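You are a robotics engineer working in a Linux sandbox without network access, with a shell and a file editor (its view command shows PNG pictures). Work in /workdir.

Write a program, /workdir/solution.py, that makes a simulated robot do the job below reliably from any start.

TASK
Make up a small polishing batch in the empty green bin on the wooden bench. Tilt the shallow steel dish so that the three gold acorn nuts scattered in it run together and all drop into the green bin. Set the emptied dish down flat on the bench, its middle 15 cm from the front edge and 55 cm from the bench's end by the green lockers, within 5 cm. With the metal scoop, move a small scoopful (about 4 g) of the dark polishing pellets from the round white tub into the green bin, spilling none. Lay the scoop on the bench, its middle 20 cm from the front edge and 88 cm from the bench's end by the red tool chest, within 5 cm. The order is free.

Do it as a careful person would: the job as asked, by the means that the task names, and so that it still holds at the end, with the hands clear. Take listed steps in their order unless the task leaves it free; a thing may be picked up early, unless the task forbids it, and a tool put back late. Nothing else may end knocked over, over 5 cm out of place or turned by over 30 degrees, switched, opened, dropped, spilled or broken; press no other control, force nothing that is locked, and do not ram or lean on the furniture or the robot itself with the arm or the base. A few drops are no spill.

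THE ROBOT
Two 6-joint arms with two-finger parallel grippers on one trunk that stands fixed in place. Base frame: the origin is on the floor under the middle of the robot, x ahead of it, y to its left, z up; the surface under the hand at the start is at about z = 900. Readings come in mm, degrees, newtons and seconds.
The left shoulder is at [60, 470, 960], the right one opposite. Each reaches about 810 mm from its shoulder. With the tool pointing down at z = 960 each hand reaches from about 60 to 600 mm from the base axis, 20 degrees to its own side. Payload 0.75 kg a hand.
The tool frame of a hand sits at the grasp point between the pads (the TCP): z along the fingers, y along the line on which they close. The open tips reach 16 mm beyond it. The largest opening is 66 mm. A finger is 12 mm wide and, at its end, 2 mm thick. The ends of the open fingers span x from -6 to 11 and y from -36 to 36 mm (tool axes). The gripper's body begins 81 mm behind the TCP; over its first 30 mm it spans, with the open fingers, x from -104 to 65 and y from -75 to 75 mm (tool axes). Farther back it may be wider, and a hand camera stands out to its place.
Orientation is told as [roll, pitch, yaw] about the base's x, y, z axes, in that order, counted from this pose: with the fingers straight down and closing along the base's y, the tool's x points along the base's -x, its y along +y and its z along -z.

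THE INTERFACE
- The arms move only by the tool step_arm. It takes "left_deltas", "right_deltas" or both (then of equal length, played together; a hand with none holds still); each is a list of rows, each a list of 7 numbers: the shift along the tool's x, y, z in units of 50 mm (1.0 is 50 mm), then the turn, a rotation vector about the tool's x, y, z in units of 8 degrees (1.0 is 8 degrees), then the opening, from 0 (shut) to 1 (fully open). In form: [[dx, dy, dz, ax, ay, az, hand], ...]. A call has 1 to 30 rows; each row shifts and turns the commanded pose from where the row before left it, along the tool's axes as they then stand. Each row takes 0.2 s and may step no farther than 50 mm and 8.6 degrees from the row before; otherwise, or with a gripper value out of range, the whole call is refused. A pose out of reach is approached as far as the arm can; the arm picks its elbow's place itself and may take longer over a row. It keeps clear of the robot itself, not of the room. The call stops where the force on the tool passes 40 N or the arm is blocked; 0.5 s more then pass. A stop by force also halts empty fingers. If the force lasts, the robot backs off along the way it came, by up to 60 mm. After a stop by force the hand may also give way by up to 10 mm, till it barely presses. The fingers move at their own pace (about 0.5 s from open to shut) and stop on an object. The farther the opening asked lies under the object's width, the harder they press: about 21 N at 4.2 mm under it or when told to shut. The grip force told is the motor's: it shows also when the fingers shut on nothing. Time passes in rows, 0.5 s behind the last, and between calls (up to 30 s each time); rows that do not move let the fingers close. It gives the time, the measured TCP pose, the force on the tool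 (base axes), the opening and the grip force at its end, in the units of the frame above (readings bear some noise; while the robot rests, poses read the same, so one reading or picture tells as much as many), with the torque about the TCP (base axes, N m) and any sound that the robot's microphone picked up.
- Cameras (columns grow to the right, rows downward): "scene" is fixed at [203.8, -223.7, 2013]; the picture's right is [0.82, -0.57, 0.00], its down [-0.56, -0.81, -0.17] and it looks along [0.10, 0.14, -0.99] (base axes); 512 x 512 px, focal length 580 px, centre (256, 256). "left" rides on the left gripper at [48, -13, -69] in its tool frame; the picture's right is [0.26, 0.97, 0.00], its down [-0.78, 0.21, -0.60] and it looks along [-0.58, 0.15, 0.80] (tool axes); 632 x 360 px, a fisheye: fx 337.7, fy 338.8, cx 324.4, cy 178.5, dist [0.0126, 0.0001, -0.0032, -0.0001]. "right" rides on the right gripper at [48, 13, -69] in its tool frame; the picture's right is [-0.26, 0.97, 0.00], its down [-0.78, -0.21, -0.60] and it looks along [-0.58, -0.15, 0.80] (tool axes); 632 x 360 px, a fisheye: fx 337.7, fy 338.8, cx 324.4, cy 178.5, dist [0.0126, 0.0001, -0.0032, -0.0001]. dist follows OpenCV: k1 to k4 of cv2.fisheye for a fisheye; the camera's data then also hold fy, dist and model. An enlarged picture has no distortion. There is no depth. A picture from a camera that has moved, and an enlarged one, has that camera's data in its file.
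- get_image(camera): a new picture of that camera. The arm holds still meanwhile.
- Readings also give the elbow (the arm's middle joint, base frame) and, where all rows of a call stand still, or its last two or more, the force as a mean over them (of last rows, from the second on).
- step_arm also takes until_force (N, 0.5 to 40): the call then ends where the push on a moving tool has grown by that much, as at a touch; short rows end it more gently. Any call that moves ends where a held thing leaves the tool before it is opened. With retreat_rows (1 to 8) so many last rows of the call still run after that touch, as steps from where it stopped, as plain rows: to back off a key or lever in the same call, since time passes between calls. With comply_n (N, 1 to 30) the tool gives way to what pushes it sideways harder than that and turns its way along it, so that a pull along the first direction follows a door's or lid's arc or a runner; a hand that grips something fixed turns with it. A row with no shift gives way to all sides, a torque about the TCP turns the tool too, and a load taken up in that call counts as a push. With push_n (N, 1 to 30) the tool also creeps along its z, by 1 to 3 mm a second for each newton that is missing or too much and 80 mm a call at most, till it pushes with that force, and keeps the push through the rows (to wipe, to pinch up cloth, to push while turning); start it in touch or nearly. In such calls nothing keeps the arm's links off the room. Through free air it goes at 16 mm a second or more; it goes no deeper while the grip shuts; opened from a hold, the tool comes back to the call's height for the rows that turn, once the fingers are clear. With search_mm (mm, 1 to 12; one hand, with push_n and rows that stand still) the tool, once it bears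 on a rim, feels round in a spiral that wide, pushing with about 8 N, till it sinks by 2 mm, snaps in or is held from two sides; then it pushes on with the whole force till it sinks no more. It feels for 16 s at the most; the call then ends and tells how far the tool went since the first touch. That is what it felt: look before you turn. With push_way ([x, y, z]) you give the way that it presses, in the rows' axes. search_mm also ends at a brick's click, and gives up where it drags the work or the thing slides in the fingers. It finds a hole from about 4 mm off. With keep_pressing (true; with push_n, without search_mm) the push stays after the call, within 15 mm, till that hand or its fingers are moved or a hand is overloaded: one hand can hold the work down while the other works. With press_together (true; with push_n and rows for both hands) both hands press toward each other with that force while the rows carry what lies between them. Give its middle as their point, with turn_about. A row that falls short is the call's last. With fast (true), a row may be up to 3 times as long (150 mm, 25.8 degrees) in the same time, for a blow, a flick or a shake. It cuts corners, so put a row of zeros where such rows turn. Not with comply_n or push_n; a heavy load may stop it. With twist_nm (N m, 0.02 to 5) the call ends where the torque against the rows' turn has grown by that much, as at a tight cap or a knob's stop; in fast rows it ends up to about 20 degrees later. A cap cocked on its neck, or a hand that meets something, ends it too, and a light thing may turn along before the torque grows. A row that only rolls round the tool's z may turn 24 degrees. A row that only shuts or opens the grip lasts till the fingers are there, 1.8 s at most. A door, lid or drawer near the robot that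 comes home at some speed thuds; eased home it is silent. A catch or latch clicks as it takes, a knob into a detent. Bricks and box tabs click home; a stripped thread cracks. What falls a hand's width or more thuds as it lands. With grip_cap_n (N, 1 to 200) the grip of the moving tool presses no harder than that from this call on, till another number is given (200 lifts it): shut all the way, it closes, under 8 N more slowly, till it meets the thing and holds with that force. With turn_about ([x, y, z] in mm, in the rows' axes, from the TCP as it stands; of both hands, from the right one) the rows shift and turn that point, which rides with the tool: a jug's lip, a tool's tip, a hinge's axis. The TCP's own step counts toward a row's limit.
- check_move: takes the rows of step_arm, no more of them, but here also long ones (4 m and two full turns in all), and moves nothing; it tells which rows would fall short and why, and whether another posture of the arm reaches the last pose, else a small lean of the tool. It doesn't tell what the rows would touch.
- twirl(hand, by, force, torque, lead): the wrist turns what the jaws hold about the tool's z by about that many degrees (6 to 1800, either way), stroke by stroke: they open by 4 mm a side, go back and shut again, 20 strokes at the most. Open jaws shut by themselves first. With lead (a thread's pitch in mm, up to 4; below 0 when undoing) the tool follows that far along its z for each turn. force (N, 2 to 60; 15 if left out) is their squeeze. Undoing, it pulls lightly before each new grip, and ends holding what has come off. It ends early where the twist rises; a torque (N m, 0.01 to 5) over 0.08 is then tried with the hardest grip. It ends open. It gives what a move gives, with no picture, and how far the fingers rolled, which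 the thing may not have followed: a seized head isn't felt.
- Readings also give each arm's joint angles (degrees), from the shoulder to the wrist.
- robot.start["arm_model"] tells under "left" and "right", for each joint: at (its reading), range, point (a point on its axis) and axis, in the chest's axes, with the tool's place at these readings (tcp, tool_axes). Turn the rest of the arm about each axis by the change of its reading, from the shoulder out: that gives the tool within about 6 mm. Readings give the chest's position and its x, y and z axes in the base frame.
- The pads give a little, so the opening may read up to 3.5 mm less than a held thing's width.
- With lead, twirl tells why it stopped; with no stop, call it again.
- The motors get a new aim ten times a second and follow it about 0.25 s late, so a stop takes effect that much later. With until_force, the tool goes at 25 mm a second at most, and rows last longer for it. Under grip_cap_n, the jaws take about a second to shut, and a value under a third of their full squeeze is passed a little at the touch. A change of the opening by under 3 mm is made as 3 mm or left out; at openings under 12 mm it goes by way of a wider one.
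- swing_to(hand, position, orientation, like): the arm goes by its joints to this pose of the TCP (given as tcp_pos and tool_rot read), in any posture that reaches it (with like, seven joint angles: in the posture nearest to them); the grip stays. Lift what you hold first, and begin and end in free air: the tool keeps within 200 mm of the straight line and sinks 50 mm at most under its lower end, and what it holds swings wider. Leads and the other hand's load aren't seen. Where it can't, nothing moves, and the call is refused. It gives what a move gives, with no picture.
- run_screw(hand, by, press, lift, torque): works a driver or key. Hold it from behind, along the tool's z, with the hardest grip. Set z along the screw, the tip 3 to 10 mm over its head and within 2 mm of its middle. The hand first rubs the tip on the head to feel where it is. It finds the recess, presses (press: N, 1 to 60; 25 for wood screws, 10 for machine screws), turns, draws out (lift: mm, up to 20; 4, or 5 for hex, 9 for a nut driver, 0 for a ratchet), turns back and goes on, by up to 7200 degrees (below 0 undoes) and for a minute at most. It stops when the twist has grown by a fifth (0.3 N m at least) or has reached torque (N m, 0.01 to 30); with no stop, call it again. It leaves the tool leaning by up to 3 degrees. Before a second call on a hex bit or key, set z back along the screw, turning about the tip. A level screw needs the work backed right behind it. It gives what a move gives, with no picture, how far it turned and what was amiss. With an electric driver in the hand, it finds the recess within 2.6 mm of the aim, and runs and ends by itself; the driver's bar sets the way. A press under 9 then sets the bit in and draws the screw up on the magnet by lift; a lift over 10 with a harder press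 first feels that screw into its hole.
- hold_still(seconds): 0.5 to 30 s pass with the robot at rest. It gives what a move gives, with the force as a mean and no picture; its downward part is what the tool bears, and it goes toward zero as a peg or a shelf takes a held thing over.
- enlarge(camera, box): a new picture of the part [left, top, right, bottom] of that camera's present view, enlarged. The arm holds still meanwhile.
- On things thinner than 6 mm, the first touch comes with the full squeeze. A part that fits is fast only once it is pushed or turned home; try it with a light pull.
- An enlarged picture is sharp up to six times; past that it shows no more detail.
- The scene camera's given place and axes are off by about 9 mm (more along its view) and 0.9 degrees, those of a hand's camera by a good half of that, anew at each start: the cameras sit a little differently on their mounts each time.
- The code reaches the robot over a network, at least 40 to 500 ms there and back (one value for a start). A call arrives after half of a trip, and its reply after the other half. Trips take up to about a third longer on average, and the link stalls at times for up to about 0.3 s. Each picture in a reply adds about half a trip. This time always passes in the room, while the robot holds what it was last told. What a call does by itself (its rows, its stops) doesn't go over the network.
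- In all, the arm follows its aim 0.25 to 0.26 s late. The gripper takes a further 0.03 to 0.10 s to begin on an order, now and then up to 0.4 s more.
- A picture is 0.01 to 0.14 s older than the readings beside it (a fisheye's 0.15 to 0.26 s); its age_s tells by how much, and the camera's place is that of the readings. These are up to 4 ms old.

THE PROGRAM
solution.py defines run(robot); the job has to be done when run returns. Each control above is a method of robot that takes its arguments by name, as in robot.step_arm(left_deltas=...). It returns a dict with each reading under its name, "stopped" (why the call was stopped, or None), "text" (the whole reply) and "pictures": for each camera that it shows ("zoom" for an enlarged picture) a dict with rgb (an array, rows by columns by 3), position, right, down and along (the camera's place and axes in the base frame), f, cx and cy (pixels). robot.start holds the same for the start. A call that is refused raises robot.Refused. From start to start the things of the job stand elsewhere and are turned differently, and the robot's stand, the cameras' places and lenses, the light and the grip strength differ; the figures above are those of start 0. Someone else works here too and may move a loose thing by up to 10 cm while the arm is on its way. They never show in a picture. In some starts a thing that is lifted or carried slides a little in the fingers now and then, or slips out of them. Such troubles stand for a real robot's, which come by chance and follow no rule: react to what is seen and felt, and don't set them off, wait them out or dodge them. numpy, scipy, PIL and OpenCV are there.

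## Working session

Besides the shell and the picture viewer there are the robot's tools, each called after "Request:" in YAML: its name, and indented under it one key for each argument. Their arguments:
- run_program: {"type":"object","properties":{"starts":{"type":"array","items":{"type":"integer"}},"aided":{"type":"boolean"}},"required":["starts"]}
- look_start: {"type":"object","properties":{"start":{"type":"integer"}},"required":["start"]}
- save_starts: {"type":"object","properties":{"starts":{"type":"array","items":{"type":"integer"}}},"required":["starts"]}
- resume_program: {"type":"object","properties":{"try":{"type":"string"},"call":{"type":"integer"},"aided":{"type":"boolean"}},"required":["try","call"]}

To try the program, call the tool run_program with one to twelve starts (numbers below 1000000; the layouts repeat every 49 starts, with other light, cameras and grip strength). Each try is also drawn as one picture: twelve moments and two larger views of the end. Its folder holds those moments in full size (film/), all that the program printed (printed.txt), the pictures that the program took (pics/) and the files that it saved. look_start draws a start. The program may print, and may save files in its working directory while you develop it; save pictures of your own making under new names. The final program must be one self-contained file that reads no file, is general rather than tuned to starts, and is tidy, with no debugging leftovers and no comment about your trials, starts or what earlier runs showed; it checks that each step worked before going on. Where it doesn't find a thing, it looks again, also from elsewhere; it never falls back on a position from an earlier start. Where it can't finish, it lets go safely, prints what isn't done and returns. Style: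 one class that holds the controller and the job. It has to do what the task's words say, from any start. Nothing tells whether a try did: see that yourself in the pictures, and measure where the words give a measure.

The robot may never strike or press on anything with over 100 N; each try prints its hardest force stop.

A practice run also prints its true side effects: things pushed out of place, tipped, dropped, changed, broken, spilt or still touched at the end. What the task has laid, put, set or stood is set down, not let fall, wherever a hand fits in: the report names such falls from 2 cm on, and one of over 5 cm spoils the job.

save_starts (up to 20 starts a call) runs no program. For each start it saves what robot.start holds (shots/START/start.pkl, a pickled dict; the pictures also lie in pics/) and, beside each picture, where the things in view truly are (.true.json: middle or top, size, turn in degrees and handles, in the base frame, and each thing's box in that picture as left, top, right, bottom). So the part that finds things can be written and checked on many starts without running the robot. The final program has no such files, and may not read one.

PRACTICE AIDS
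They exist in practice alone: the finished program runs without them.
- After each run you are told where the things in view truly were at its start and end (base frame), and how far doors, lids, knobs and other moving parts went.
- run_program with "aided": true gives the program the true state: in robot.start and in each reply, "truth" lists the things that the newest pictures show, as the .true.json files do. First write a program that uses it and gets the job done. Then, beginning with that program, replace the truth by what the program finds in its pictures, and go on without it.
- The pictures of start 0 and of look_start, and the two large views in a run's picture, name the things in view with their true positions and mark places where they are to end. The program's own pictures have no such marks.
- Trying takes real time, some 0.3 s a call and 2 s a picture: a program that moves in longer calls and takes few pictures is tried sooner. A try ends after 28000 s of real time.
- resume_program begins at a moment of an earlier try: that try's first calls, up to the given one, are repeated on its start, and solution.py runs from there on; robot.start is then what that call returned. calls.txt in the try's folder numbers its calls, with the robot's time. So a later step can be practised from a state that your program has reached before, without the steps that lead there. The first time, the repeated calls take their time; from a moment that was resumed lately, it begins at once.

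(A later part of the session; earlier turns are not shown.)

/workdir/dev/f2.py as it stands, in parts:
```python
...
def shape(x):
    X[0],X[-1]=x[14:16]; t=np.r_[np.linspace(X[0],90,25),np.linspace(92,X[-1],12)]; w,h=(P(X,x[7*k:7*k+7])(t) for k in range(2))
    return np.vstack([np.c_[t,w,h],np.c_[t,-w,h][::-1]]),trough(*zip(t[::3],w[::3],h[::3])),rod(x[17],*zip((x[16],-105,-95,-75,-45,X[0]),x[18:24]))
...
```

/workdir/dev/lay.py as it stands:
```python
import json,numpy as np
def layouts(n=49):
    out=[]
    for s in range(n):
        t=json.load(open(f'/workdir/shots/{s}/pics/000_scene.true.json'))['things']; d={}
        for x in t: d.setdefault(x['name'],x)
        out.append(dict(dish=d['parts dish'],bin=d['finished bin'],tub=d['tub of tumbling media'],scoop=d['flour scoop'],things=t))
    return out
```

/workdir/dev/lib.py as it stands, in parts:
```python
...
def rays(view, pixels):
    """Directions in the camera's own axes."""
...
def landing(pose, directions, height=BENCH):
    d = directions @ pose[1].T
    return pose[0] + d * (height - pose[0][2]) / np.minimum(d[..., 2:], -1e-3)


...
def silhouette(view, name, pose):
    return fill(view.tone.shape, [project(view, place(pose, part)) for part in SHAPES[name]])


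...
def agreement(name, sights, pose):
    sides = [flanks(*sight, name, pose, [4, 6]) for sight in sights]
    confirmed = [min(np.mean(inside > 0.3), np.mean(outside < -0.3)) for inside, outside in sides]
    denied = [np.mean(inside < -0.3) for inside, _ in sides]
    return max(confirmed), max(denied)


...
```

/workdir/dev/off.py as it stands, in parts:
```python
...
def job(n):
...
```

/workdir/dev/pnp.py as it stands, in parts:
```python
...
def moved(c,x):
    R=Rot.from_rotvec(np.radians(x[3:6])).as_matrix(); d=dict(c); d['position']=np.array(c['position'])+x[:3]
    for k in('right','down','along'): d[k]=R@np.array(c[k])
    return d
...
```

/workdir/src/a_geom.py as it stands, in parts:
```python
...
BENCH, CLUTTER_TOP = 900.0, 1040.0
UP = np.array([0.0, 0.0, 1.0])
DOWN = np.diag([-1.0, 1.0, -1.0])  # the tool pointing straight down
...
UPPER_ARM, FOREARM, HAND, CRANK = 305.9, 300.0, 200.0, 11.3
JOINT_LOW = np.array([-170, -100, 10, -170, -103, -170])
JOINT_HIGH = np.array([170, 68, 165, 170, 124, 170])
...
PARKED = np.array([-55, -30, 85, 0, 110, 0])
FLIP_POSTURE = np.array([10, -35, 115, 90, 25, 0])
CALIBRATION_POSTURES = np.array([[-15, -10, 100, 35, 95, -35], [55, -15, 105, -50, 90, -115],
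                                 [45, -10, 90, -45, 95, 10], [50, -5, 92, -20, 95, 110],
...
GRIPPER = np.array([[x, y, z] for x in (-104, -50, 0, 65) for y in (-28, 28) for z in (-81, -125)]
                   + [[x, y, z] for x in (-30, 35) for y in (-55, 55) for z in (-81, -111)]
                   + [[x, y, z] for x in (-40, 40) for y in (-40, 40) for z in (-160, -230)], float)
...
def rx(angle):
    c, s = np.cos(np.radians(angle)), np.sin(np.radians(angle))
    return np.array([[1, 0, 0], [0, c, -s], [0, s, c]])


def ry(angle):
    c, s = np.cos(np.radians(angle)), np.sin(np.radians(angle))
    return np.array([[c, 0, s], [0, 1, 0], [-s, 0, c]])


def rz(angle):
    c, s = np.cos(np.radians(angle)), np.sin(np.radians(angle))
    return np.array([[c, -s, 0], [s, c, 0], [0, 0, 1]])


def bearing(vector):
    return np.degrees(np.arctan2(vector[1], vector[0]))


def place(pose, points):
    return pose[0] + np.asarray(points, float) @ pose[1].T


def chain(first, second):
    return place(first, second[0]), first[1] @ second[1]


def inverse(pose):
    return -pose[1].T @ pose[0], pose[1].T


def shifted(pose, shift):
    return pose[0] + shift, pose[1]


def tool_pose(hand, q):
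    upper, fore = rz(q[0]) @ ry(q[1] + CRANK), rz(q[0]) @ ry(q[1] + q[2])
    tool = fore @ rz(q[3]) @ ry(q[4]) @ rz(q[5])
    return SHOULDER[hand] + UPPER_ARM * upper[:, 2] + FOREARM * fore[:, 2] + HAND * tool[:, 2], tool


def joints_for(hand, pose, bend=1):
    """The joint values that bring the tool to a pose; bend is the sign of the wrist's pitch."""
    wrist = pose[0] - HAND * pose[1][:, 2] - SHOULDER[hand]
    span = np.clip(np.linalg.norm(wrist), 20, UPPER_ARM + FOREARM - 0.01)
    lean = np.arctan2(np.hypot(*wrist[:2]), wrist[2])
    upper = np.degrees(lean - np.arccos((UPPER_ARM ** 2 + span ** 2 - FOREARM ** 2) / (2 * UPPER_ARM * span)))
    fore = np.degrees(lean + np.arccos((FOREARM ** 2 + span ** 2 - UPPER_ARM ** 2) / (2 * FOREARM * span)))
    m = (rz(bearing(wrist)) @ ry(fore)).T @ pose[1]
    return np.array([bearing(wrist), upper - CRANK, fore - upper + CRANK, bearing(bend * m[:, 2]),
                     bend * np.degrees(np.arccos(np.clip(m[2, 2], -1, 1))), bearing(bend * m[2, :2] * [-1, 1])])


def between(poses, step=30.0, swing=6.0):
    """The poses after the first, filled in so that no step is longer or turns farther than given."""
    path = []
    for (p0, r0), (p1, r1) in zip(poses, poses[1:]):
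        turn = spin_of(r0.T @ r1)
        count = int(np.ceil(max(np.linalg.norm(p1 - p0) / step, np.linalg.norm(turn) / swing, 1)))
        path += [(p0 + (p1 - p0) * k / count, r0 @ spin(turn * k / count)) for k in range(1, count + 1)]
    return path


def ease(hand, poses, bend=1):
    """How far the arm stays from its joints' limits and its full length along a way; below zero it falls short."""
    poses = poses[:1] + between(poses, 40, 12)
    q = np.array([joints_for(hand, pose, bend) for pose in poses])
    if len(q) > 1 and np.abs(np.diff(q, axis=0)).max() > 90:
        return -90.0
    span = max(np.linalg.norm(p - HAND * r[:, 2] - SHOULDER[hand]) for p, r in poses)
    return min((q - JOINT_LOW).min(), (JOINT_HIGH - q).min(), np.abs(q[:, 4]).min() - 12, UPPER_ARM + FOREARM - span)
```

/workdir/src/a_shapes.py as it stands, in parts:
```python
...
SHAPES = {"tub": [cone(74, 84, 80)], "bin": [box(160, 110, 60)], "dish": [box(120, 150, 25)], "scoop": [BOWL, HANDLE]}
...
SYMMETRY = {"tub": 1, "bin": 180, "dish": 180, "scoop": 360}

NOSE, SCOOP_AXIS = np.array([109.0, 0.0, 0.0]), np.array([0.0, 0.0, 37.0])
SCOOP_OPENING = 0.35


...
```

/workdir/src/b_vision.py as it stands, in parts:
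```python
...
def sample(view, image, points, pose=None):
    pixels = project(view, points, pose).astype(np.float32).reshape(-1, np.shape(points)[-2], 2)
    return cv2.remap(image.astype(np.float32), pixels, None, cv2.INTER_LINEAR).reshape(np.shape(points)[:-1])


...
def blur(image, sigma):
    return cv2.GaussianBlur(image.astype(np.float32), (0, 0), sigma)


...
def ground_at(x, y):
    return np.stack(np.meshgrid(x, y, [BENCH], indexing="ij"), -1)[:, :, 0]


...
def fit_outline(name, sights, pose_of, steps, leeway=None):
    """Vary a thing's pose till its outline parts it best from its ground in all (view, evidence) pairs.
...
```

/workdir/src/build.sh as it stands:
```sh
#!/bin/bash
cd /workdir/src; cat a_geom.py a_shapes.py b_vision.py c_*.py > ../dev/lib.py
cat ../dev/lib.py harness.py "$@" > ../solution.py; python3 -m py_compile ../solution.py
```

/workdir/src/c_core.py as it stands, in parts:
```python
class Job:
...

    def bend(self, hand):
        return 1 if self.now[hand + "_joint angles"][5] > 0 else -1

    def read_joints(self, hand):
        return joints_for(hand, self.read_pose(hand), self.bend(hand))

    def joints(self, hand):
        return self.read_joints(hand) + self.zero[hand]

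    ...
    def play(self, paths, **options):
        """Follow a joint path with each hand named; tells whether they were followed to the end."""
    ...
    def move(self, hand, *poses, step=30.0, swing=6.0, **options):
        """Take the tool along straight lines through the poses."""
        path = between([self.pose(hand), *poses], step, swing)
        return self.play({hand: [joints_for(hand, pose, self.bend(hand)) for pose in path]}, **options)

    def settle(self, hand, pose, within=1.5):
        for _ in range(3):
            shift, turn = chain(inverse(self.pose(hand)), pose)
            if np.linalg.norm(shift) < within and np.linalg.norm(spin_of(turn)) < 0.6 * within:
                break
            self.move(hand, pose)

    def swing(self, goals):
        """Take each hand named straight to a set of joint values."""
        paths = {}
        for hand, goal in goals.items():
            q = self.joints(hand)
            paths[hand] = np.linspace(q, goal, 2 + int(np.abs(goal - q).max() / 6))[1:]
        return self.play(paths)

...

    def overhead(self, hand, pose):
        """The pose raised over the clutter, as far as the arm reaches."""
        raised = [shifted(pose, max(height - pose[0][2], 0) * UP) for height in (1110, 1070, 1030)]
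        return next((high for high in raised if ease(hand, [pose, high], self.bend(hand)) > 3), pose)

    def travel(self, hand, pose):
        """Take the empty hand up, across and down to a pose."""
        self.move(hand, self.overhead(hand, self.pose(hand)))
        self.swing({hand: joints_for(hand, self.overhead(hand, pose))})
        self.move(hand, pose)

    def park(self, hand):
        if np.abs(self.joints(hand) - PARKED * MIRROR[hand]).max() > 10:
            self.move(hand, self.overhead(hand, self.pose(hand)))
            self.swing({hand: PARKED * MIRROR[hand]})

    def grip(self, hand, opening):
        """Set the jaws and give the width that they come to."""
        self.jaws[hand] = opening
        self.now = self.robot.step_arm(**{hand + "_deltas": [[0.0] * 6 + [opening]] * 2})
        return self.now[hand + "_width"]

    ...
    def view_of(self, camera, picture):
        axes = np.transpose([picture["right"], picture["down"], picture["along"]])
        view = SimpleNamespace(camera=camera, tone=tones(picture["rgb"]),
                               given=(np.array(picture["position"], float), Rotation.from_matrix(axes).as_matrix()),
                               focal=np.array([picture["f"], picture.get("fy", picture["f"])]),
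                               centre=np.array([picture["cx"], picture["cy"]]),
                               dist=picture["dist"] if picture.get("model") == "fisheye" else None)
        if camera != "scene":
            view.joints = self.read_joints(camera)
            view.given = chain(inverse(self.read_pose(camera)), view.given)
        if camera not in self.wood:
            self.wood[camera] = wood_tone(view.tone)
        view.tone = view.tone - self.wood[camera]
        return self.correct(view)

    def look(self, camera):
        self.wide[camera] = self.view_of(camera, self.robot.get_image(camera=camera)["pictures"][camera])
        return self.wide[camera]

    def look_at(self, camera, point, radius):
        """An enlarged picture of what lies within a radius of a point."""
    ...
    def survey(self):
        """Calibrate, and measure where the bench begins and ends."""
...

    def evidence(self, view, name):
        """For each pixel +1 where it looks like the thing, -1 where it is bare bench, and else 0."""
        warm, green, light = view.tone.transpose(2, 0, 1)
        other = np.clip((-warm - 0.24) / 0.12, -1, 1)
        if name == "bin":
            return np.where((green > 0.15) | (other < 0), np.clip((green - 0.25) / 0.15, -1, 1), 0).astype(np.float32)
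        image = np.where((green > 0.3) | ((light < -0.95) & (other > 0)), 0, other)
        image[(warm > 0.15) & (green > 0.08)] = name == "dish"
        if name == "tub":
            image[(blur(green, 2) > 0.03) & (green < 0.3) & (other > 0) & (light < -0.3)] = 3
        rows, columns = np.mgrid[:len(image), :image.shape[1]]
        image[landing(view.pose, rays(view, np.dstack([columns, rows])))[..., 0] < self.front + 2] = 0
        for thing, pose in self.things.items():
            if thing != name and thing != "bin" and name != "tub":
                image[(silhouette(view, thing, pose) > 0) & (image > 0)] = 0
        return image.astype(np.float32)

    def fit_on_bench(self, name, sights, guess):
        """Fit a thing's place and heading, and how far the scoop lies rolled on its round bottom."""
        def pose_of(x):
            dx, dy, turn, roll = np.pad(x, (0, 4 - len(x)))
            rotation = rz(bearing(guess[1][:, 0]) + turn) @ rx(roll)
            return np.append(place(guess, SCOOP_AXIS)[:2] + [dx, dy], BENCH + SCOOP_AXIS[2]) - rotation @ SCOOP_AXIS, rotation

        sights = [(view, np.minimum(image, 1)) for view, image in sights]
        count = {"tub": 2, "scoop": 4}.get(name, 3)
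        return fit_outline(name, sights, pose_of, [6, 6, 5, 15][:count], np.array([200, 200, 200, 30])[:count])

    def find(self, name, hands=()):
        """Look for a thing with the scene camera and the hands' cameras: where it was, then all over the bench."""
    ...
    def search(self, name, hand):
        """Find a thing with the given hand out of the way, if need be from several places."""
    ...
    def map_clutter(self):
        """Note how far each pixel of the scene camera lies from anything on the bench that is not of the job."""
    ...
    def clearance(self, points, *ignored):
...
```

View /workdir/dev/m.png

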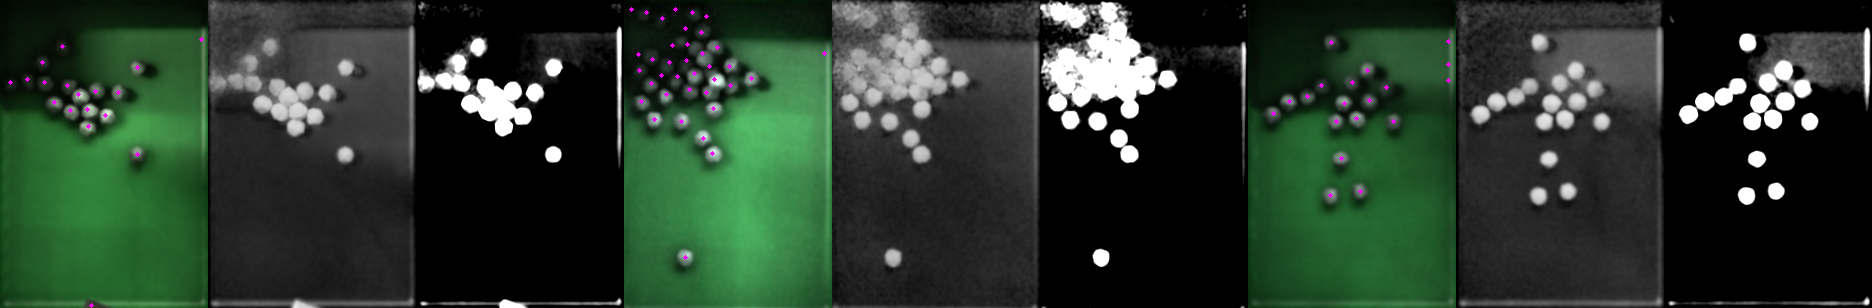

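```bash
cd /workdir/src; mkdir -p old; cp *.py old/; mv x[1-9].py old/
python3 - <<'E'
import re
s=open('a_geom.py').read()
s=s.replace("FLIP_POSTURE = np.array([10, -35, 115, 90, 25, 0])\n","")
s=s.replace('''def joints_for(hand, pose, bend=1):
    """The joint values that bring the tool to a pose; bend is the sign of the wrist's pitch."""''','''def joints_for(hand, pose):''')
s=s.replace('''bearing(bend * m[:, 2]),
                     bend * np.degrees(np.arccos(np.clip(m[2, 2], -1, 1))), bearing(bend * m[2, :2] * [-1, 1])])''','''bearing(m[:, 2]),
                     np.degrees(np.arccos(np.clip(m[2, 2], -1, 1))), bearing(m[2, :2] * [-1, 1])])''')
s=s.replace("def ease(hand, poses, bend=1):","def ease(hand, poses):").replace("joints_for(hand, pose, bend) for pose in poses","joints_for(hand, pose) for pose in poses")
s=s.replace("JOINT_LOW = np.array([-170, -100, 10, -170, -103, -170])","JOINT_LOW = np.array([-170, -100, 10, -170, 12, -170])").replace("np.abs(q[:, 4]).min() - 12, ","")
s=s.replace('''def between(poses''','''def sweep(start, goal, step=6.0):
    return np.linspace(start, goal, 2 + int(np.abs(goal - start).max() / step))[1:]


def between(poses''')
open('a_geom.py','w').write(s)

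s=open('c_core.py').read()
s=s.replace('''    def bend(self, hand):
        return 1 if self.now[hand + "_joint angles"][5] > 0 else -1

''','').replace(", self.bend(hand))",")")
a=s.index("    def swing(self, goals):"); b=s.index("    def overhead(")
s=s[:a]+'''    def swing(self, goals):
        """Take each hand named straight to a set of joint values."""
        return self.play({hand: sweep(self.joints(hand), goal) for hand, goal in goals.items()})

'''+s[b:]
s=s.replace("view = SimpleNamespace(camera=camera, tone","view = SimpleNamespace(camera=camera, rgb=picture[\"rgb\"], tone")
open('c_core.py','w').write(s)

s=open('a_shapes.py').read()
a=s.index("\n\nNOSE, SCOOP_AXIS")
s=s[:a]+'''
NOSE, SCOOP_AXIS, LIP = np.array([109.0, 0.0, 0.0]), np.array([0.0, 0.0, 37.0]), np.array([-60.0, -75.0, 25.0])

HAND_FOR, OTHER = {"scoop": "right", "dish": "left"}, {"right": "left", "left": "right"}
OPENING = 0.35
ENOUGH_PELLETS, FULL_PELLETS = 7, 8.5  # a pellet weighs 0.47 g


def scoop_grasp(side, turn, lean=0, skew=0):
    """The tool pinching the bowl's flat back wall beside the handle, where the scoop cannot droop."""
    return np.array([-22.0, side * (18 + 0.2 * lean), 32 - 0.15 * lean]), rx(-side * lean) @ rz(turn + skew) @ DOWN


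def dish_grasp(along, lean):
    """The tool pinching the dish's left wall."""
    return np.array([along, 74.0, 23.5]), ry(-lean) @ DOWN


DIGGING_GRASPS = [scoop_grasp(side, -90, lean) for side in (-1, 1) for lean in (0, 12)]
SHIFTING_GRASPS = [scoop_grasp(side, 90, lean) for side in (-1, 1) for lean in (0, 12)]
DISH_GRASPS = [dish_grasp(along, lean) for along in (0, -15, 15, -30, 30) for lean in (40, 30)]


def scoop_way(middle, heading, stations):
    """The scoop's poses with its nose at stations (ahead, height, pitch); a positive pitch has the nose down."""
    turns = [rz(heading) @ ry(pitch) for *_, pitch in stations]
    return [(middle + rz(heading) @ [ahead, 0, height] - turn @ NOSE, turn)
            for (ahead, height, _), turn in zip(stations, turns)]


def dish_way(middle, heading, stations):
    """The dish's poses with its pouring corner at stations (ahead, height, tilt)."""
    turns = [rz(heading - tilt / 5.5) @ ry(tilt) @ rz(120) for *_, tilt in stations]
    return [(middle + rz(heading - tilt / 5.5) @ [ahead, 0, height] - turn @ LIP, turn)
            for (ahead, height, tilt), turn in zip(stations, turns)]
'''
open('a_shapes.py','w').write(s)

s=open('b_vision.py').read().rstrip('\n')+'''


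def disc(radius):
    return cv2.getStructuringElement(cv2.MORPH_ELLIPSE, (2 * radius + 1,) * 2)


def floor_of(name, height):
    """A grid with cells of half a mm across the inside of the bin or the dish, in its own frame."""
    length, width, _ = SHAPES[name][0].max(0) - 2
    return ground_at(np.arange(-length, length, 0.5), np.arange(-width, width, 0.5)) + (height - BENCH) * UP


def spots(cover, grid, radius, least):
    """The middles of the discs of a radius that make up what is covered of a grid, one by one."""
    cover, kernel, found = cover.astype(np.float32), disc(2 * radius - 1).astype(np.float32), []
    while True:
        share = cv2.filter2D(cover, -1, kernel / kernel.sum(), borderType=cv2.BORDER_CONSTANT)
        _, best, _, cell = cv2.minMaxLoc(share)
        if best < least:
            return np.reshape(found, (-1, 3))
        found.append(grid[cell[::-1]])
        cv2.circle(cover, cell, int(2.5 * radius), 0, -1)


def pellets_in(view, pose):
    """Where grey pellets lie on the bin's green floor, in light or in shadow."""
    grid = floor_of("bin", 7)
    red, green, blue = (sample(view, blur(view.rgb[..., k], 1.2), place(pose, grid)) for k in range(3))
    rest, bare = (red + blue) / 2, np.ones(green.shape, bool)
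    for _ in range(4):
        grey = (rest - np.polyval(np.polyfit(green[bare], rest[bare], 1), green)) / (green + 4)
        bare = grey < 0.08
    grey = cv2.morphologyEx(blur(grey, 1), cv2.MORPH_OPEN, disc(4))
    grey = np.minimum(cv2.morphologyEx(grey, cv2.MORPH_TOPHAT, disc(30)), grey - 0.03)
    return spots(np.clip((grey - 0.05) / 0.1, 0, 1) * np.clip(blur(grey, 3) + 0.7, 0, 1.2), grid, 4, 0.35)


def nuts_in(view, name, pose):
    """Where gold nuts lie in the bin or the dish."""
    grid = floor_of(name, 18)
    warm, green = (sample(view, view.tone[..., k], place(pose, grid)) for k in range(2))
    gold = cv2.morphologyEx(((warm > 0.1) & (green > 0.06) & (green < 0.45)).astype(np.uint8), cv2.MORPH_CLOSE, disc(8))
    return spots(gold, grid, 15, 0.25)
'''
open('b_vision.py','w').write(s)
E
cat > c_pick.py <<'E'

    def peer(self, hand, name, offset):
        """Bring a hand's camera to an offset from the bin or the dish, with the whole of it in view beyond the fingers."""
        middle, turn = self.things[name]
        across = turn[:, 0] if name == "bin" else turn[:, 1]
        turns = [Rotation.align_vectors([-np.array(offset), sign * across], [BEYOND_FINGERS, [1, 0, 0]],
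                                        [1, 1])[0].as_matrix() for sign in (1, -1)]
        poses = [chain((middle + offset, turn), inverse(self.wide[hand].given)) for turn in turns]
        self.jaws[hand] = 1.0
        self.swing({hand: joints_for(hand, max(poses, key=lambda pose: ease(hand, [pose])))})

    def inspect(self, name):
        """A close picture from above of the bin or the dish, and its pose in that picture."""
        self.search(name, "left")
        self.peer("left", name, [-15, 25, 290])
        view = self.look_at("left", self.things[name][0], 85)
        pose, confirmed, denied = self.fit_on_bench(name, [(view, self.evidence(view, name))], self.things[name])
        self.park("left")
        if confirmed < 0.35 or denied > 0.15:
            raise RuntimeError(f"the {name} was not seen from above")
        return view, pose

    def stands(self, name, hand):
        """Whether a thing is still where it was, as a hand's camera and the scene camera see it."""
        seen = self.things[name]
        now = self.find(name, [hand])
        if now is not None and gap(name, seen, now) > 12:
            return False
        self.things[name] = seen
        return now is not None

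    # ---- taking up and setting down

    def holds(self, hand):
        return self.now[hand + "_width"] > 1.0 and self.now[hand + "_grip_force"] > 5

    def merit(self, name, grasp, way, *ignored):
        """The smallest margin of the joints, the gripper and the held thing along the thing's way."""
        tool = [chain(pose, grasp) for pose in way]
        margin = ease(HAND_FOR[name], tool)
        if margin < 0:
            return margin - 100
        gaps = [self.clearance(np.vstack([place(pose, GRIPPER) for pose in tool]), name) - 8,
                self.clearance(np.vstack([place(pose, np.vstack(SHAPES[name])[::3]) for pose in way]), name, *ignored)]
        return min(margin, 2 * min(gaps))

    def merit_at(self, name, grasp, pose):
        return self.merit(name, grasp, [shifted(pose, 60 * UP), pose])

    def grasp(self, name):
        return inverse(self.held[name])

    def carry(self, name, *poses, step=25.0, swing=6.0):
        """Take the held thing through poses."""
        hand = HAND_FOR[name]
        way = between([chain(self.pose(hand), self.held[name]), *poses], step, swing)
        if not self.play({hand: [joints_for(hand, chain(pose, self.grasp(name))) for pose in way]}):
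            raise RuntimeError(f"the {name} met something or slipped")
        if not self.holds(hand):
            raise RuntimeError(f"the {name} slipped")

    def bring(self, name, pose):
        """Take the held thing by the joints to a pose, in an arc high enough to clear what stands between."""
        hand = HAND_FOR[name]
        straight = sweep(self.joints(hand), joints_for(hand, chain(pose, self.grasp(name))))
        arc = np.sin(np.linspace(0, np.pi, len(straight) + 1))[1:, None] * [0, -1, 0, 0, 0, 0]
        body = np.vstack([place(self.held[name], np.vstack(SHAPES[name])), GRIPPER])
        for rise in (0, 5, 10, 15, 20):
            path = straight + rise * arc
            if min(place(tool_pose(hand, q), body)[:, 2].min() for q in path[2:-2]) > BENCH + 100 or rise == 20:
                break
        if not (self.play({hand: path}) and self.holds(hand)):
            raise RuntimeError(f"the {name} met something or slipped")

    def take(self, name, grasp):
        """Grip and lift a thing that still stands where it was seen; the grasp is the tool's pose in its frame."""
        hand, seen = HAND_FOR[name], self.things[name]
        self.jaws[hand] = OPENING
        self.travel(hand, chain(seen, shifted(grasp, 60 * UP)))
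        now = self.find(name, [hand])
        if now is None or gap(name, seen, now) > 9:
            raise RuntimeError(f"the {name} has been moved")
        self.move(hand, chain(now, shifted(grasp, 28 * UP)))
        self.settle(hand, chain(now, shifted(grasp, 28 * UP)), 2.5)
        if not self.move(hand, chain(now, grasp), step=8):
            raise RuntimeError(f"the fingers met something at the {name}")
        self.settle(hand, chain(now, grasp))
        self.grip(hand, 0.0)
        self.held[name] = inverse(grasp)
        self.carry(name, shifted(now, 15 * UP), step=8)
        self.carry(name, shifted(now, 100 * UP))
        del self.things[name]

    def refit(self, name):
        """Measure how the held thing sits between the fingers, in whose plane it may slide and turn."""
        def held(x):
            return chain((np.array([x[0], 0, x[1]]), ry(x[2])), self.held[name])

        view, tool = self.look(HAND_FOR[name]), self.pose(HAND_FOR[name])
        pose, confirmed, denied = fit_outline(name, [(view, self.evidence(view, name))], lambda x: chain(tool, held(x)),
                                              [3, 5, 6], np.array([8, 15, 15]))
        if confirmed > 0.2 and denied < 0.12:
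            self.held[name] = chain(inverse(tool), pose)

    def resting_places(self, name):
        """The poses in which a thing may end, each with a penalty for its distance from the goal."""
        headings = range(0, 360, 15) if name == "scoop" else range(-30, 31, 10)
        return [((self.goal(name) + [dx, dy, 0], rz(heading)), 0.3 * np.hypot(dx, dy) + 0.02 * abs(heading) * (name == "dish"))
                for dx, dy, heading in product((0, -20, 20), (0, -20, 20), headings)]

    def goal(self, name):
        if name == "dish":
            return np.array([self.front + 150, self.ends["left"] - 550, BENCH])
        return np.array([self.front + 200, self.ends["right"] + 880, BENCH])

    def put_down(self, name):
        """Set the held thing down at its goal, turned so that it can be taken again."""
        def score(option):
            pose, penalty = option
            grasps = [self.grasp(name)] + DIGGING_GRASPS[:1] * (name == "scoop")
            return min(*(self.merit_at(name, grasp, pose) for grasp in grasps), 25) - penalty

        hand = HAND_FOR[name]
        pose, _ = max(self.resting_places(name), key=score)
        self.bring(name, shifted(pose, 100 * UP))
        self.carry(name, shifted(pose, 45 * UP))
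        self.refit(name)
        self.carry(name, shifted(pose, 12 * UP), step=12)
        self.move(hand, chain(shifted(pose, -1 * UP), self.grasp(name)), step=5, until_force=10)
        self.things[name] = pose

    def release(self, name):
        """Open the fingers and take the hand away."""
        hand = HAND_FOR[name]
        self.grip(hand, OPENING)
        self.held.pop(name, None)
        pose = self.pose(hand)
        self.move(hand, shifted(pose, -6 * pose[1][:, 2]), shifted(pose, 60 * UP - 10 * pose[1][:, 2]), step=15)
        self.park(hand)

    def handle(self, name, grasp, work=None):
        """Take a thing, work with it and set it down at its goal; whatever happens, the hand ends empty and clear."""
        for steps in ([lambda: self.take(name, grasp), work], [lambda: self.put_down(name)]):
            try:
                for step in filter(None, steps):
                    step()
            except RuntimeError as trouble:
                print(f"{trouble}; starting afresh")
            self.park(OTHER[HAND_FOR[name]])
            if not self.holds(HAND_FOR[name]):
                break
        self.release(name)

    def arrive(self, name, vessel, way_over):
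        """Bring the held thing over the tub or the bin, and follow if that has been moved meanwhile."""
        for _ in range(3):
            way = way_over()
            yield way
            if self.stands(vessel, OTHER[HAND_FOR[name]]):
                return
        raise RuntimeError(f"the {vessel} is not where it was")
E
grep -n "misfit\|quality" *.py
```

```text
c_core.py:164:        self.misfit = 3 * np.median(np.abs(fit.fun[:-30]))
c_core.py:165:        return self.misfit < 2.5
c_core.py:248:            self.quality = confirmed, denied
```

```bash
cd /workdir/src
python3 - <<'E'
s=open('c_pick.py').read()
a=s.index("    def stands(self"); b=s.index("    # ---- taking up")
s=s[:a]+'''    def stands(self, name, hand):
        """Whether the tub or the bin is still where it was, as a hand's camera and the scene camera see it."""
        seen = self.things[name]
        views = self.look_at(hand, seen[0], 200), self.look_at("scene", seen[0], 160)
        if agreement(name, [(view, self.evidence(view, name)) for view in views], seen)[1] > 0.06:
            now = self.find(name, [hand])
            if now is not None and gap(name, seen, now) > 12:
                return False
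            self.things[name] = seen
            if now is None:
                raise RuntimeError(f"the {name} is not where it was")
        return True

'''+s[b:]
a=s.index("    def bring(self"); b=s.index("    def take(self")
s=s[:a]+'''    def bring(self, name, pose):
        """Take the held thing by the joints to a pose, in an arc that clears what stands between."""
        def score(rise):
            points = np.vstack([place(tool_pose(hand, q), body) for q in straight + rise * arc])
            return min(self.clearance(points), points[:, 2].min() - BENCH - 40, 30) - 0.1 * rise

        hand = HAND_FOR[name]
        straight = sweep(self.joints(hand), joints_for(hand, chain(pose, self.grasp(name))))
        arc = np.sin(np.linspace(0, np.pi, len(straight) + 1))[1:, None] * [0, -1, 0, 0, 0, 0]
        body = np.vstack([place(self.held[name], np.vstack(SHAPES[name])), GRIPPER])
        self.check_hold(name, self.play({hand: straight + max(range(0, 25, 4), key=score) * arc}))

'''+s[b:]
a=s.index("        if not self.play({hand: [joints_for(hand, chain(pose, self.grasp(name)))"); b=s.index("    def bring(self")
s=s[:a]+'''        self.check_hold(name, self.play({hand: [joints_for(hand, chain(pose, self.grasp(name))) for pose in way]}))

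'''+s[b:]
s=s.replace('''    def carry(self, name''','''    def check_hold(self, name, arrived):
        if not self.holds(HAND_FOR[name]):
            raise RuntimeError(f"the {name} is not in the hand")
        if not arrived:
            raise RuntimeError(f"the {name} was stopped on its way")

    def carry(self, name''')
s=s[:s.index("    def arrive(self")]+'''    def hover(self, name, vessel, plan, go):
        """Take the held thing to where a planned way over a vessel begins; plan anew if that has been moved."""
        for _ in range(3):
            _, way = plan(self.grasp(name))
            go(way[0])
            if self.stands(vessel, OTHER[HAND_FOR[name]]):
                return way
        raise RuntimeError(f"the {vessel} does not stay in place")
'''
open('c_pick.py','w').write(s)

s=open('c_core.py').read()
s=s.replace('''        self.misfit = 3 * np.median(np.abs(fit.fun[:-30]))
        return self.misfit < 2.5''','''        return 3 * np.median(np.abs(fit.fun[:-30])) < 2.5''').replace("            self.quality = confirmed, denied\n","")
a=s.index("    def evidence(self"); b=s.index("    def fit_on_bench")
s=s[:a]+'''    def evidence(self, view, name):
        """For each pixel +1 where it looks like the thing, -1 where it is bare bench, and else 0."""
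        warm, green, light = view.tone.transpose(2, 0, 1)
        other = np.clip((-warm - 0.24) / 0.12, -1, 1)
        if name == "bin":
            image = np.where((green > 0.15) | (other < 0), np.clip((green - 0.25) / 0.15, -1, 1), 0)
        else:
            image = np.where((green > 0.3) | ((light < -0.95) & (other > 0)), 0, other)
            image[(warm > 0.15) & (green > 0.08)] = name == "dish"
        if name == "tub":
            image[(blur(green, 2) > 0.03) & (green < 0.3) & (other > 0) & (light < -0.3)] = 3
        rows, columns = np.mgrid[:len(image), :image.shape[1]]
        image[landing(view.pose, rays(view, np.dstack([columns, rows])))[..., 0] < self.front + 2] = 0
        for thing in set(self.things) - {name, "bin"} if name in HAND_FOR else ():
            image[(silhouette(view, thing, self.things[thing]) > 0) & (image > 0)] = 0
        for thing in set(self.held) - {name}:
            image[silhouette(view, thing, chain(self.pose(HAND_FOR[thing]), self.held[thing])) > 0] = 0
        return image.astype(np.float32)

'''+s[b:]
open('c_core.py','w').write(s)

s=open('a_shapes.py').read()
s=s.replace('''def scoop_grasp(''','''def gap(name, first, second):
    """How far apart two poses put any part of a thing."""
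    points = np.zeros((1, 3)) if name == "tub" else np.vstack(SHAPES[name])
    twins = [second, (second[0], second[1] @ rz(SYMMETRY[name]))]
    return min(np.linalg.norm((place(first, points) - place(twin, points))[:, :2], axis=1).max() for twin in twins)


def scoop_grasp(''')
s=s.replace("OPENING = 0.35\n","OPENING = 0.35\nBEYOND_FINGERS = np.array([0.03, -0.29, 0.96])  # a line of sight in a hand camera's axes\n")
open('a_shapes.py','w').write(s)
E
cat > c_work.py <<'E'

    # ---- the job

    def plan_dig(self, grasp, advance=10):
        """The best way to plunge the scoop's nose to the tub's floor, push it ahead and lift out what it has taken."""
        start, end = -5 - advance / 2, -5 + advance / 2
        stations = [(0, 115, 55), (start, 50, 78), (start, 6, 78), (end, 6, 78), (end + 5, 9, 60), (end + 7, 18, 45),
                    (10, 60, 45), (0, 62, 80), (10, 62, 45), (10, 100, 45)]
        ways = [scoop_way(self.things["tub"][0], heading, stations) for heading in range(120, 270, 10)]
        return max(((self.merit("scoop", grasp, way, "tub"), way) for way in ways), key=lambda plan: plan[0])

    def plan_dump(self, grasp):
        """The best way to tip the scoop out over the bin, carried there as level as the arm allows."""
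        plans = []
        for heading, pitch in product(range(170, 250, 10), range(45, 75, 5)):
            way = scoop_way(self.things["bin"][0], heading, [(-12, 100, pitch), (-12, 66, 80), (-12, 62, 108)])
            plans.append((min(self.merit("scoop", grasp, way, "bin"), 10) - 0.4 * (pitch - 45), way))
        return max(plans, key=lambda plan: plan[0])

    def ladle(self, advance):
        way = self.hover("scoop", "tub", lambda grasp: self.plan_dig(grasp, advance), lambda pose: self.bring("scoop", pose))
        self.carry("scoop", way[1])
        self.settle("right", chain(way[1], self.grasp("scoop")), 2)
        try:
            self.carry("scoop", *way[2:6], step=6.4, swing=3)
        finally:
            self.carry("scoop", *way[6:], swing=5)
        way = self.hover("scoop", "bin", self.plan_dump, lambda pose: self.carry("scoop", pose, step=12, swing=2))
        self.carry("scoop", *way[1:], step=10, swing=2.5)
        self.carry("scoop", way[1], shifted(way[0], 20 * UP))

    def add_pellets(self):
        """Move pellets till the bin holds a small scoopful; the longer the scoop's push, the more it takes."""
        count = 0
        for _ in range(10):
            for name in ("tub", "scoop"):
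                scoop = self.search(name, "right")
            merit, grasp = max(((self.merit_at("scoop", grasp, scoop), grasp) for grasp in DIGGING_GRASPS),
                               key=lambda option: option[0])
            if merit < -50:
                self.handle("scoop", max(SHIFTING_GRASPS, key=lambda grasp: self.merit_at("scoop", grasp, scoop)))
                continue
            self.peer("left", "bin", [-80, 380, 300])
            self.handle("scoop", grasp, lambda: self.ladle(max(0, (FULL_PELLETS - count - 3.5) / 0.55)))
            count = len(pellets_in(*self.inspect("bin")))
            if count >= ENOUGH_PELLETS:
                return
        raise RuntimeError(f"the bin holds only {count} pellets")

    def plan_pour(self, grasp):
        """The best way to tilt the dish over one corner, in which the nuts gather, into the bin."""
        stations = [(-20, 120, 0), (-20, 85, 60), (-20, 68, 90), (-20, 66, 120)]
        ways = [dish_way(self.things["bin"][0], heading, stations) for heading in range(-100, -165, -10)]
        return max(((min(self.merit("dish", grasp, way, "bin"), 10), way) for way in ways), key=lambda plan: plan[0])

    def pour(self):
        way = self.hover("dish", "bin", self.plan_pour, lambda pose: self.carry("dish", pose, step=20, swing=4))
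        self.carry("dish", *way[1:3], swing=4)
        self.carry("dish", way[3], swing=1.5)
        self.carry("dish", *way[2::-1], swing=8)

    def add_nuts(self):
        """Pour from the dish till it is empty."""
        def score(grasp):
            room = np.linalg.norm((nuts - grasp[0] - [5, -10, 0])[:, :2], axis=1).min() - 24
            return min(self.merit_at("dish", grasp, dish), self.plan_pour(grasp)[0], room) - 0.1 * abs(grasp[0][0])

        for _ in range(8):
            view, dish = self.inspect("dish")
            nuts = nuts_in(view, "dish", dish)
            if not len(nuts):
                break
            self.search("bin", "right")
            self.peer("right", "bin", [-80, -380, 300])
            self.handle("dish", max(DISH_GRASPS, key=score), self.pour)
        view, pose = self.inspect("bin")
        if len(nuts_in(view, "bin", pose)) < 3:
            raise RuntimeError("not all three nuts are seen in the bin")

    def tidy(self, name):
        """See that a thing lies at its goal, and else take it there."""
        for _ in range(5):
            pose = self.search(name, HAND_FOR[name])
            if np.linalg.norm((pose[0] - self.goal(name))[:2]) < 36:
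                return
            grasps = DISH_GRASPS if name == "dish" else DIGGING_GRASPS + SHIFTING_GRASPS
            self.handle(name, max(grasps, key=lambda grasp: self.merit_at(name, grasp, pose)))
        raise RuntimeError(f"the {name} is not at its goal")

    def prepare(self):
        self.survey()
        for name in SHAPES:
            self.search(name, HAND_FOR.get(name, "left"))
        self.map_clutter()

    def do(self):
        steps = {"finding the things": self.prepare, "the pellets": self.add_pellets, "the nuts": self.add_nuts,
                 "the scoop's place": lambda: self.tidy("scoop"), "the dish's place": lambda: self.tidy("dish")}
        for title, step in steps.items():
            try:
                step()
            except (RuntimeError, self.robot.Refused) as trouble:
                print(f"Not done: {title} ({trouble})")
                if step == self.prepare:
                    return
E
cd ../dev; cat > p7.py <<'E'
from off import *
import time
for n in range(49):
    j=job(n); t=time.time(); s=j.things['scoop']
    pick=[j.merit_at('scoop',g,s) for g in DIGGING_GRASPS]; g=DIGGING_GRASPS[int(np.argmax(pick))]
    sh=max(j.merit_at('scoop',g,s) for g in SHIFTING_GRASPS)
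    del j.things['scoop']
    m,w=j.plan_dig(g); m2,w2=j.plan_dump(g); hd=lambda p:bearing(p[1][:,1])-90; pit=lambda p:-np.degrees(np.arcsin(p[1][2,0]))
    tr=j.merit('scoop',g,[w[-1],w2[0]],'tub','bin')
    rp=max(j.resting_places('scoop'),key=lambda o:min(j.merit_at('scoop',g,o[0]),25)-o[1]); rm=j.merit_at('scoop',g,rp[0])
    d=j.things['dish']; dg=DISH_GRASPS[0]; dm=j.merit_at('dish',dg,d); del j.things['dish']; m3,w3=j.plan_pour(dg)
    dp=max(j.resting_places('dish'),key=lambda o:min(j.merit_at('dish',dg,o[0]),25)-o[1])
    print(n,np.round(pick).astype(int),round(sh),'dig',round(m),round(hd(w[0])%360),'dump',round(m2),round(hd(w2[0])%360),round(pit(w2[0])),'tr',round(tr),'rest',round(rm),round(rp[1]),'| dish',round(dm),round(m3),round(bearing(w3[0][1][:,0])-120),round(j.merit_at('dish',dg,dp[0])),round(dp[1]),'%.1f'%(time.time()-t))
E
cd ../src; ./build.sh; cd ../dev; python3 p7.py
```

```text
0 [44 40 47 24] 47 dig 32 170 dump 8 200 50 tr 16 rest 44 0 | dish 23 10 -110 26 1 0.2
1 [42 27 44 42] 16 dig 32 150 dump 6 200 55 tr 16 rest 31 0 | dish 23 10 -100 30 0 0.2
2 [ -8 -16   0  -8] 0 dig 32 160 dump 2 210 65 tr 21 rest 20 0 | dish 12 10 -100 28 1 0.2
3 [47 36 47 39] 30 dig 32 170 dump 8 210 50 tr 12 rest 34 0 | dish 23 10 -110 26 1 0.2
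4 [48  0 46 40] 44 dig 32 170 dump 4 210 60 tr 17 rest 33 0 | dish 23 10 -100 26 1 0.2
5 [ 18 -16  47  40] 15 dig 32 160 dump 4 210 60 tr 19 rest 30 6 | dish 14 10 -100 28 1 0.2
6 [27 27 27 27] 27 dig 20 190 dump -2 220 70 tr 18 rest 29 0 | dish 12 10 -100 28 1 0.2
7 [48 43 46 43] 48 dig 32 170 dump 4 200 60 tr 10 rest 39 0 | dish 19 10 -110 27 0 0.2
8 [16 22 14 10] 48 dig 7 160 dump 6 230 55 tr 7 rest 33 0 | dish 19 10 -100 27 0 0.2
9 [33 18 37 47] 43 dig 27 140 dump 6 180 55 tr 18 rest 49 0 | dish 17 10 -100 34 1 0.2
10 [47 36 48 42] 38 dig 32 160 dump 0 210 70 tr 21 rest 29 0 | dish 14 10 -100 28 1 0.2
11 [36 32 31 23] 43 dig 32 170 dump 10 170 45 tr 14 rest 36 0 | dish 28 10 -100 27 0 0.2
12 [44  0 45 47] 47 dig 27 130 dump 8 170 50 tr 16 rest 24 0 | dish 23 10 -110 30 0 0.2
13 [43 40 46 42] 46 dig 32 160 dump 6 200 55 tr 16 rest 46 0 | dish 23 10 -100 26 1 0.2
14 [-16 -16  13  29] 33 dig 27 130 dump 10 170 45 tr 17 rest 41 0 | dish 23 10 -110 30 0 0.2
15 [46 33 48 39] 5 dig 32 160 dump 3 210 60 tr 9 rest 40 0 | dish 17 10 -100 34 1 0.2
16 [-102 -101 -103 -114] -16 dig 28 170 dump 8 230 50 tr 21 rest 35 0 | dish 23 10 -110 30 0 0.2
17 [25 25 25 16] 25 dig 32 160 dump 10 200 45 tr 15 rest 29 0 | dish 28 10 -100 27 0 0.2
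18 [42  0 42 41] 42 dig 32 190 dump -6 210 70 tr 4 rest 28 0 | dish 12 10 -110 28 1 0.2
19 [-107 -106 -107 -108] 41 dig 28 160 dump 6 220 55 tr 22 rest 32 0 | dish 25 10 -110 32 0 0.2
20 [47 36 48 43] 41 dig 32 160 dump 2 200 65 tr 14 rest 33 0 | dish 17 10 -100 34 1 0.2
21 [ -6   0  -6 -16] 0 dig 28 180 dump 4 210 60 tr 17 rest 10 6 | dish 19 0 -100 24 7 0.2
22 [7 7 7 7] 7 dig 32 160 dump 8 220 50 tr 15 rest 29 8 | dish 25 10 -100 32 0 0.2
23 [48 36 42 34] 19 dig 32 160 dump 4 200 60 tr 10 rest 36 0 | dish 19 10 -100 27 0 0.2
24 [48 46 47 47] 48 dig 32 160 dump 6 210 55 tr 12 rest 43 0 | dish 19 10 -100 27 0 0.2
25 [  0 -11   0   0] 0 dig 4 210 dump 6 220 55 tr 13 rest 7 0 | dish 19 0 -100 27 0 0.2
26 [44 33 45 46] 46 dig 27 140 dump 8 180 50 tr 11 rest 47 0 | dish 19 10 -100 27 0 0.2
27 [ -5 -16  -3   3] 4 dig 27 160 dump 4 200 60 tr 17 rest 35 0 | dish 17 10 -100 20 1 0.2
28 [42 38 45 37] 45 dig 12 140 dump 6 210 55 tr 16 rest 42 6 | dish 17 10 -120 20 1 0.2
29 [43 37 36 27] 1 dig 0 150 dump 4 220 60 tr 13 rest 26 6 | dish 17 10 -110 20 1 0.2
30 [ 12  17  11 -12] 43 dig 16 160 dump 5 230 55 tr 12 rest 32 0 | dish 23 10 -100 30 0 0.2
31 [ 18 -16  46  41] 18 dig 32 170 dump 4 190 60 tr 20 rest 33 0 | dish 19 10 -110 27 0 0.2
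32 [12  2 12 12] 12 dig 10 210 dump 8 220 50 tr 12 rest 40 6 | dish 23 6 -120 26 1 0.2
33 [-107 -106 -107 -108] 46 dig 0 180 dump 3 230 60 tr 0 rest 36 0 | dish 17 10 -100 34 1 0.1
34 [45 31 47 40] 6 dig 9 130 dump 4 200 60 tr 13 rest 39 0 | dish 17 0 -100 34 1 0.2
35 [41 36 37 16] 46 dig 32 160 dump 10 200 45 tr 15 rest 25 0 | dish 28 10 -100 27 0 0.2
36 [43 34 45 50] 50 dig 27 130 dump 6 180 55 tr 13 rest 31 0 | dish 17 10 -100 34 1 0.2
37 [18 18 18 18] 18 dig 32 160 dump 8 200 50 tr 11 rest 39 0 | dish 25 10 -110 32 0 0.2
38 [ 12  17  10 -16] 41 dig 28 170 dump 10 220 45 tr 13 rest 40 0 | dish 28 10 -100 27 0 0.2
39 [0 0 0 0] 0 dig 25 170 dump 2 220 65 tr 18 rest 25 6 | dish 14 10 -100 28 1 0.2
40 [44 29 46 40] -100 dig 25 140 dump 2 200 65 tr 18 rest 39 0 | dish 17 0 -100 34 1 0.2
41 [43 39 38 30] 48 dig 32 170 dump 5 230 55 tr 11 rest 42 0 | dish 17 10 -110 20 1 0.2
42 [36 44 32 26] 47 dig 28 190 dump 6 220 55 tr 16 rest 41 0 | dish 17 10 -100 34 1 0.1
43 [35 43 32 26] 46 dig 28 200 dump 2 230 65 tr 14 rest 50 0 | dish 14 10 -100 28 1 0.2
44 [33 40 30 25] 45 dig 28 180 dump 4 220 60 tr 12 rest 44 0 | dish 19 10 -100 27 0 0.2
45 [ 18  30  -9 -16] 6 dig 28 170 dump 10 220 45 tr 19 rest 20 8 | dish 28 0 -100 27 0 0.2
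46 [47 39 47 47] 47 dig 32 160 dump 8 210 50 tr 10 rest 31 0 | dish 19 10 -100 27 0 0.2
47 [-108 -108 -108 -109] 42 dig 28 170 dump 8 220 50 tr 14 rest 42 0 | dish 25 10 -110 32 0 0.2
48 [44 47 42 36] 48 dig 28 200 dump -9 230 70 tr 16 rest 35 0 | dish 12 10 -110 28 1 0.1
```

```bash
cd /workdir/src; cat > x10.py <<'E'
def spy(j):
    g=globals()
    def wrap(o,n,after):
        f=o[n] if isinstance(o,dict) else getattr(o,n)
        def w(*a,**k):
            r=f(*a,**k); after(r,*a); return r
        o.__setitem__(n,w) if isinstance(o,dict) else setattr(o,n,w)
    def mark(t): j.marks.append((t,len(j.robot.calls)-1)); print(t,end='; ')
    wrap(g,'pellets_in',lambda r,*a:mark('pel %d'%len(r)))
    wrap(g,'nuts_in',lambda r,v,n,p:mark('%s nuts %d'%(n,len(r))))
    wrap(j,'take',lambda r,n,g:print('took',n,len(j.robot.calls),end='; '))
    wrap(j,'refit',lambda r,n:print('refit',j.grasp(n)[0].round(),end='; '))
    wrap(j,'release',lambda r,n:print('rel',len(j.robot.calls),'t%d'%j.now['clock'],end='; '))
def experiment(j):
    spy(j); j.do(); print()
E
./build.sh x10.py
```

```text
(no output)
```

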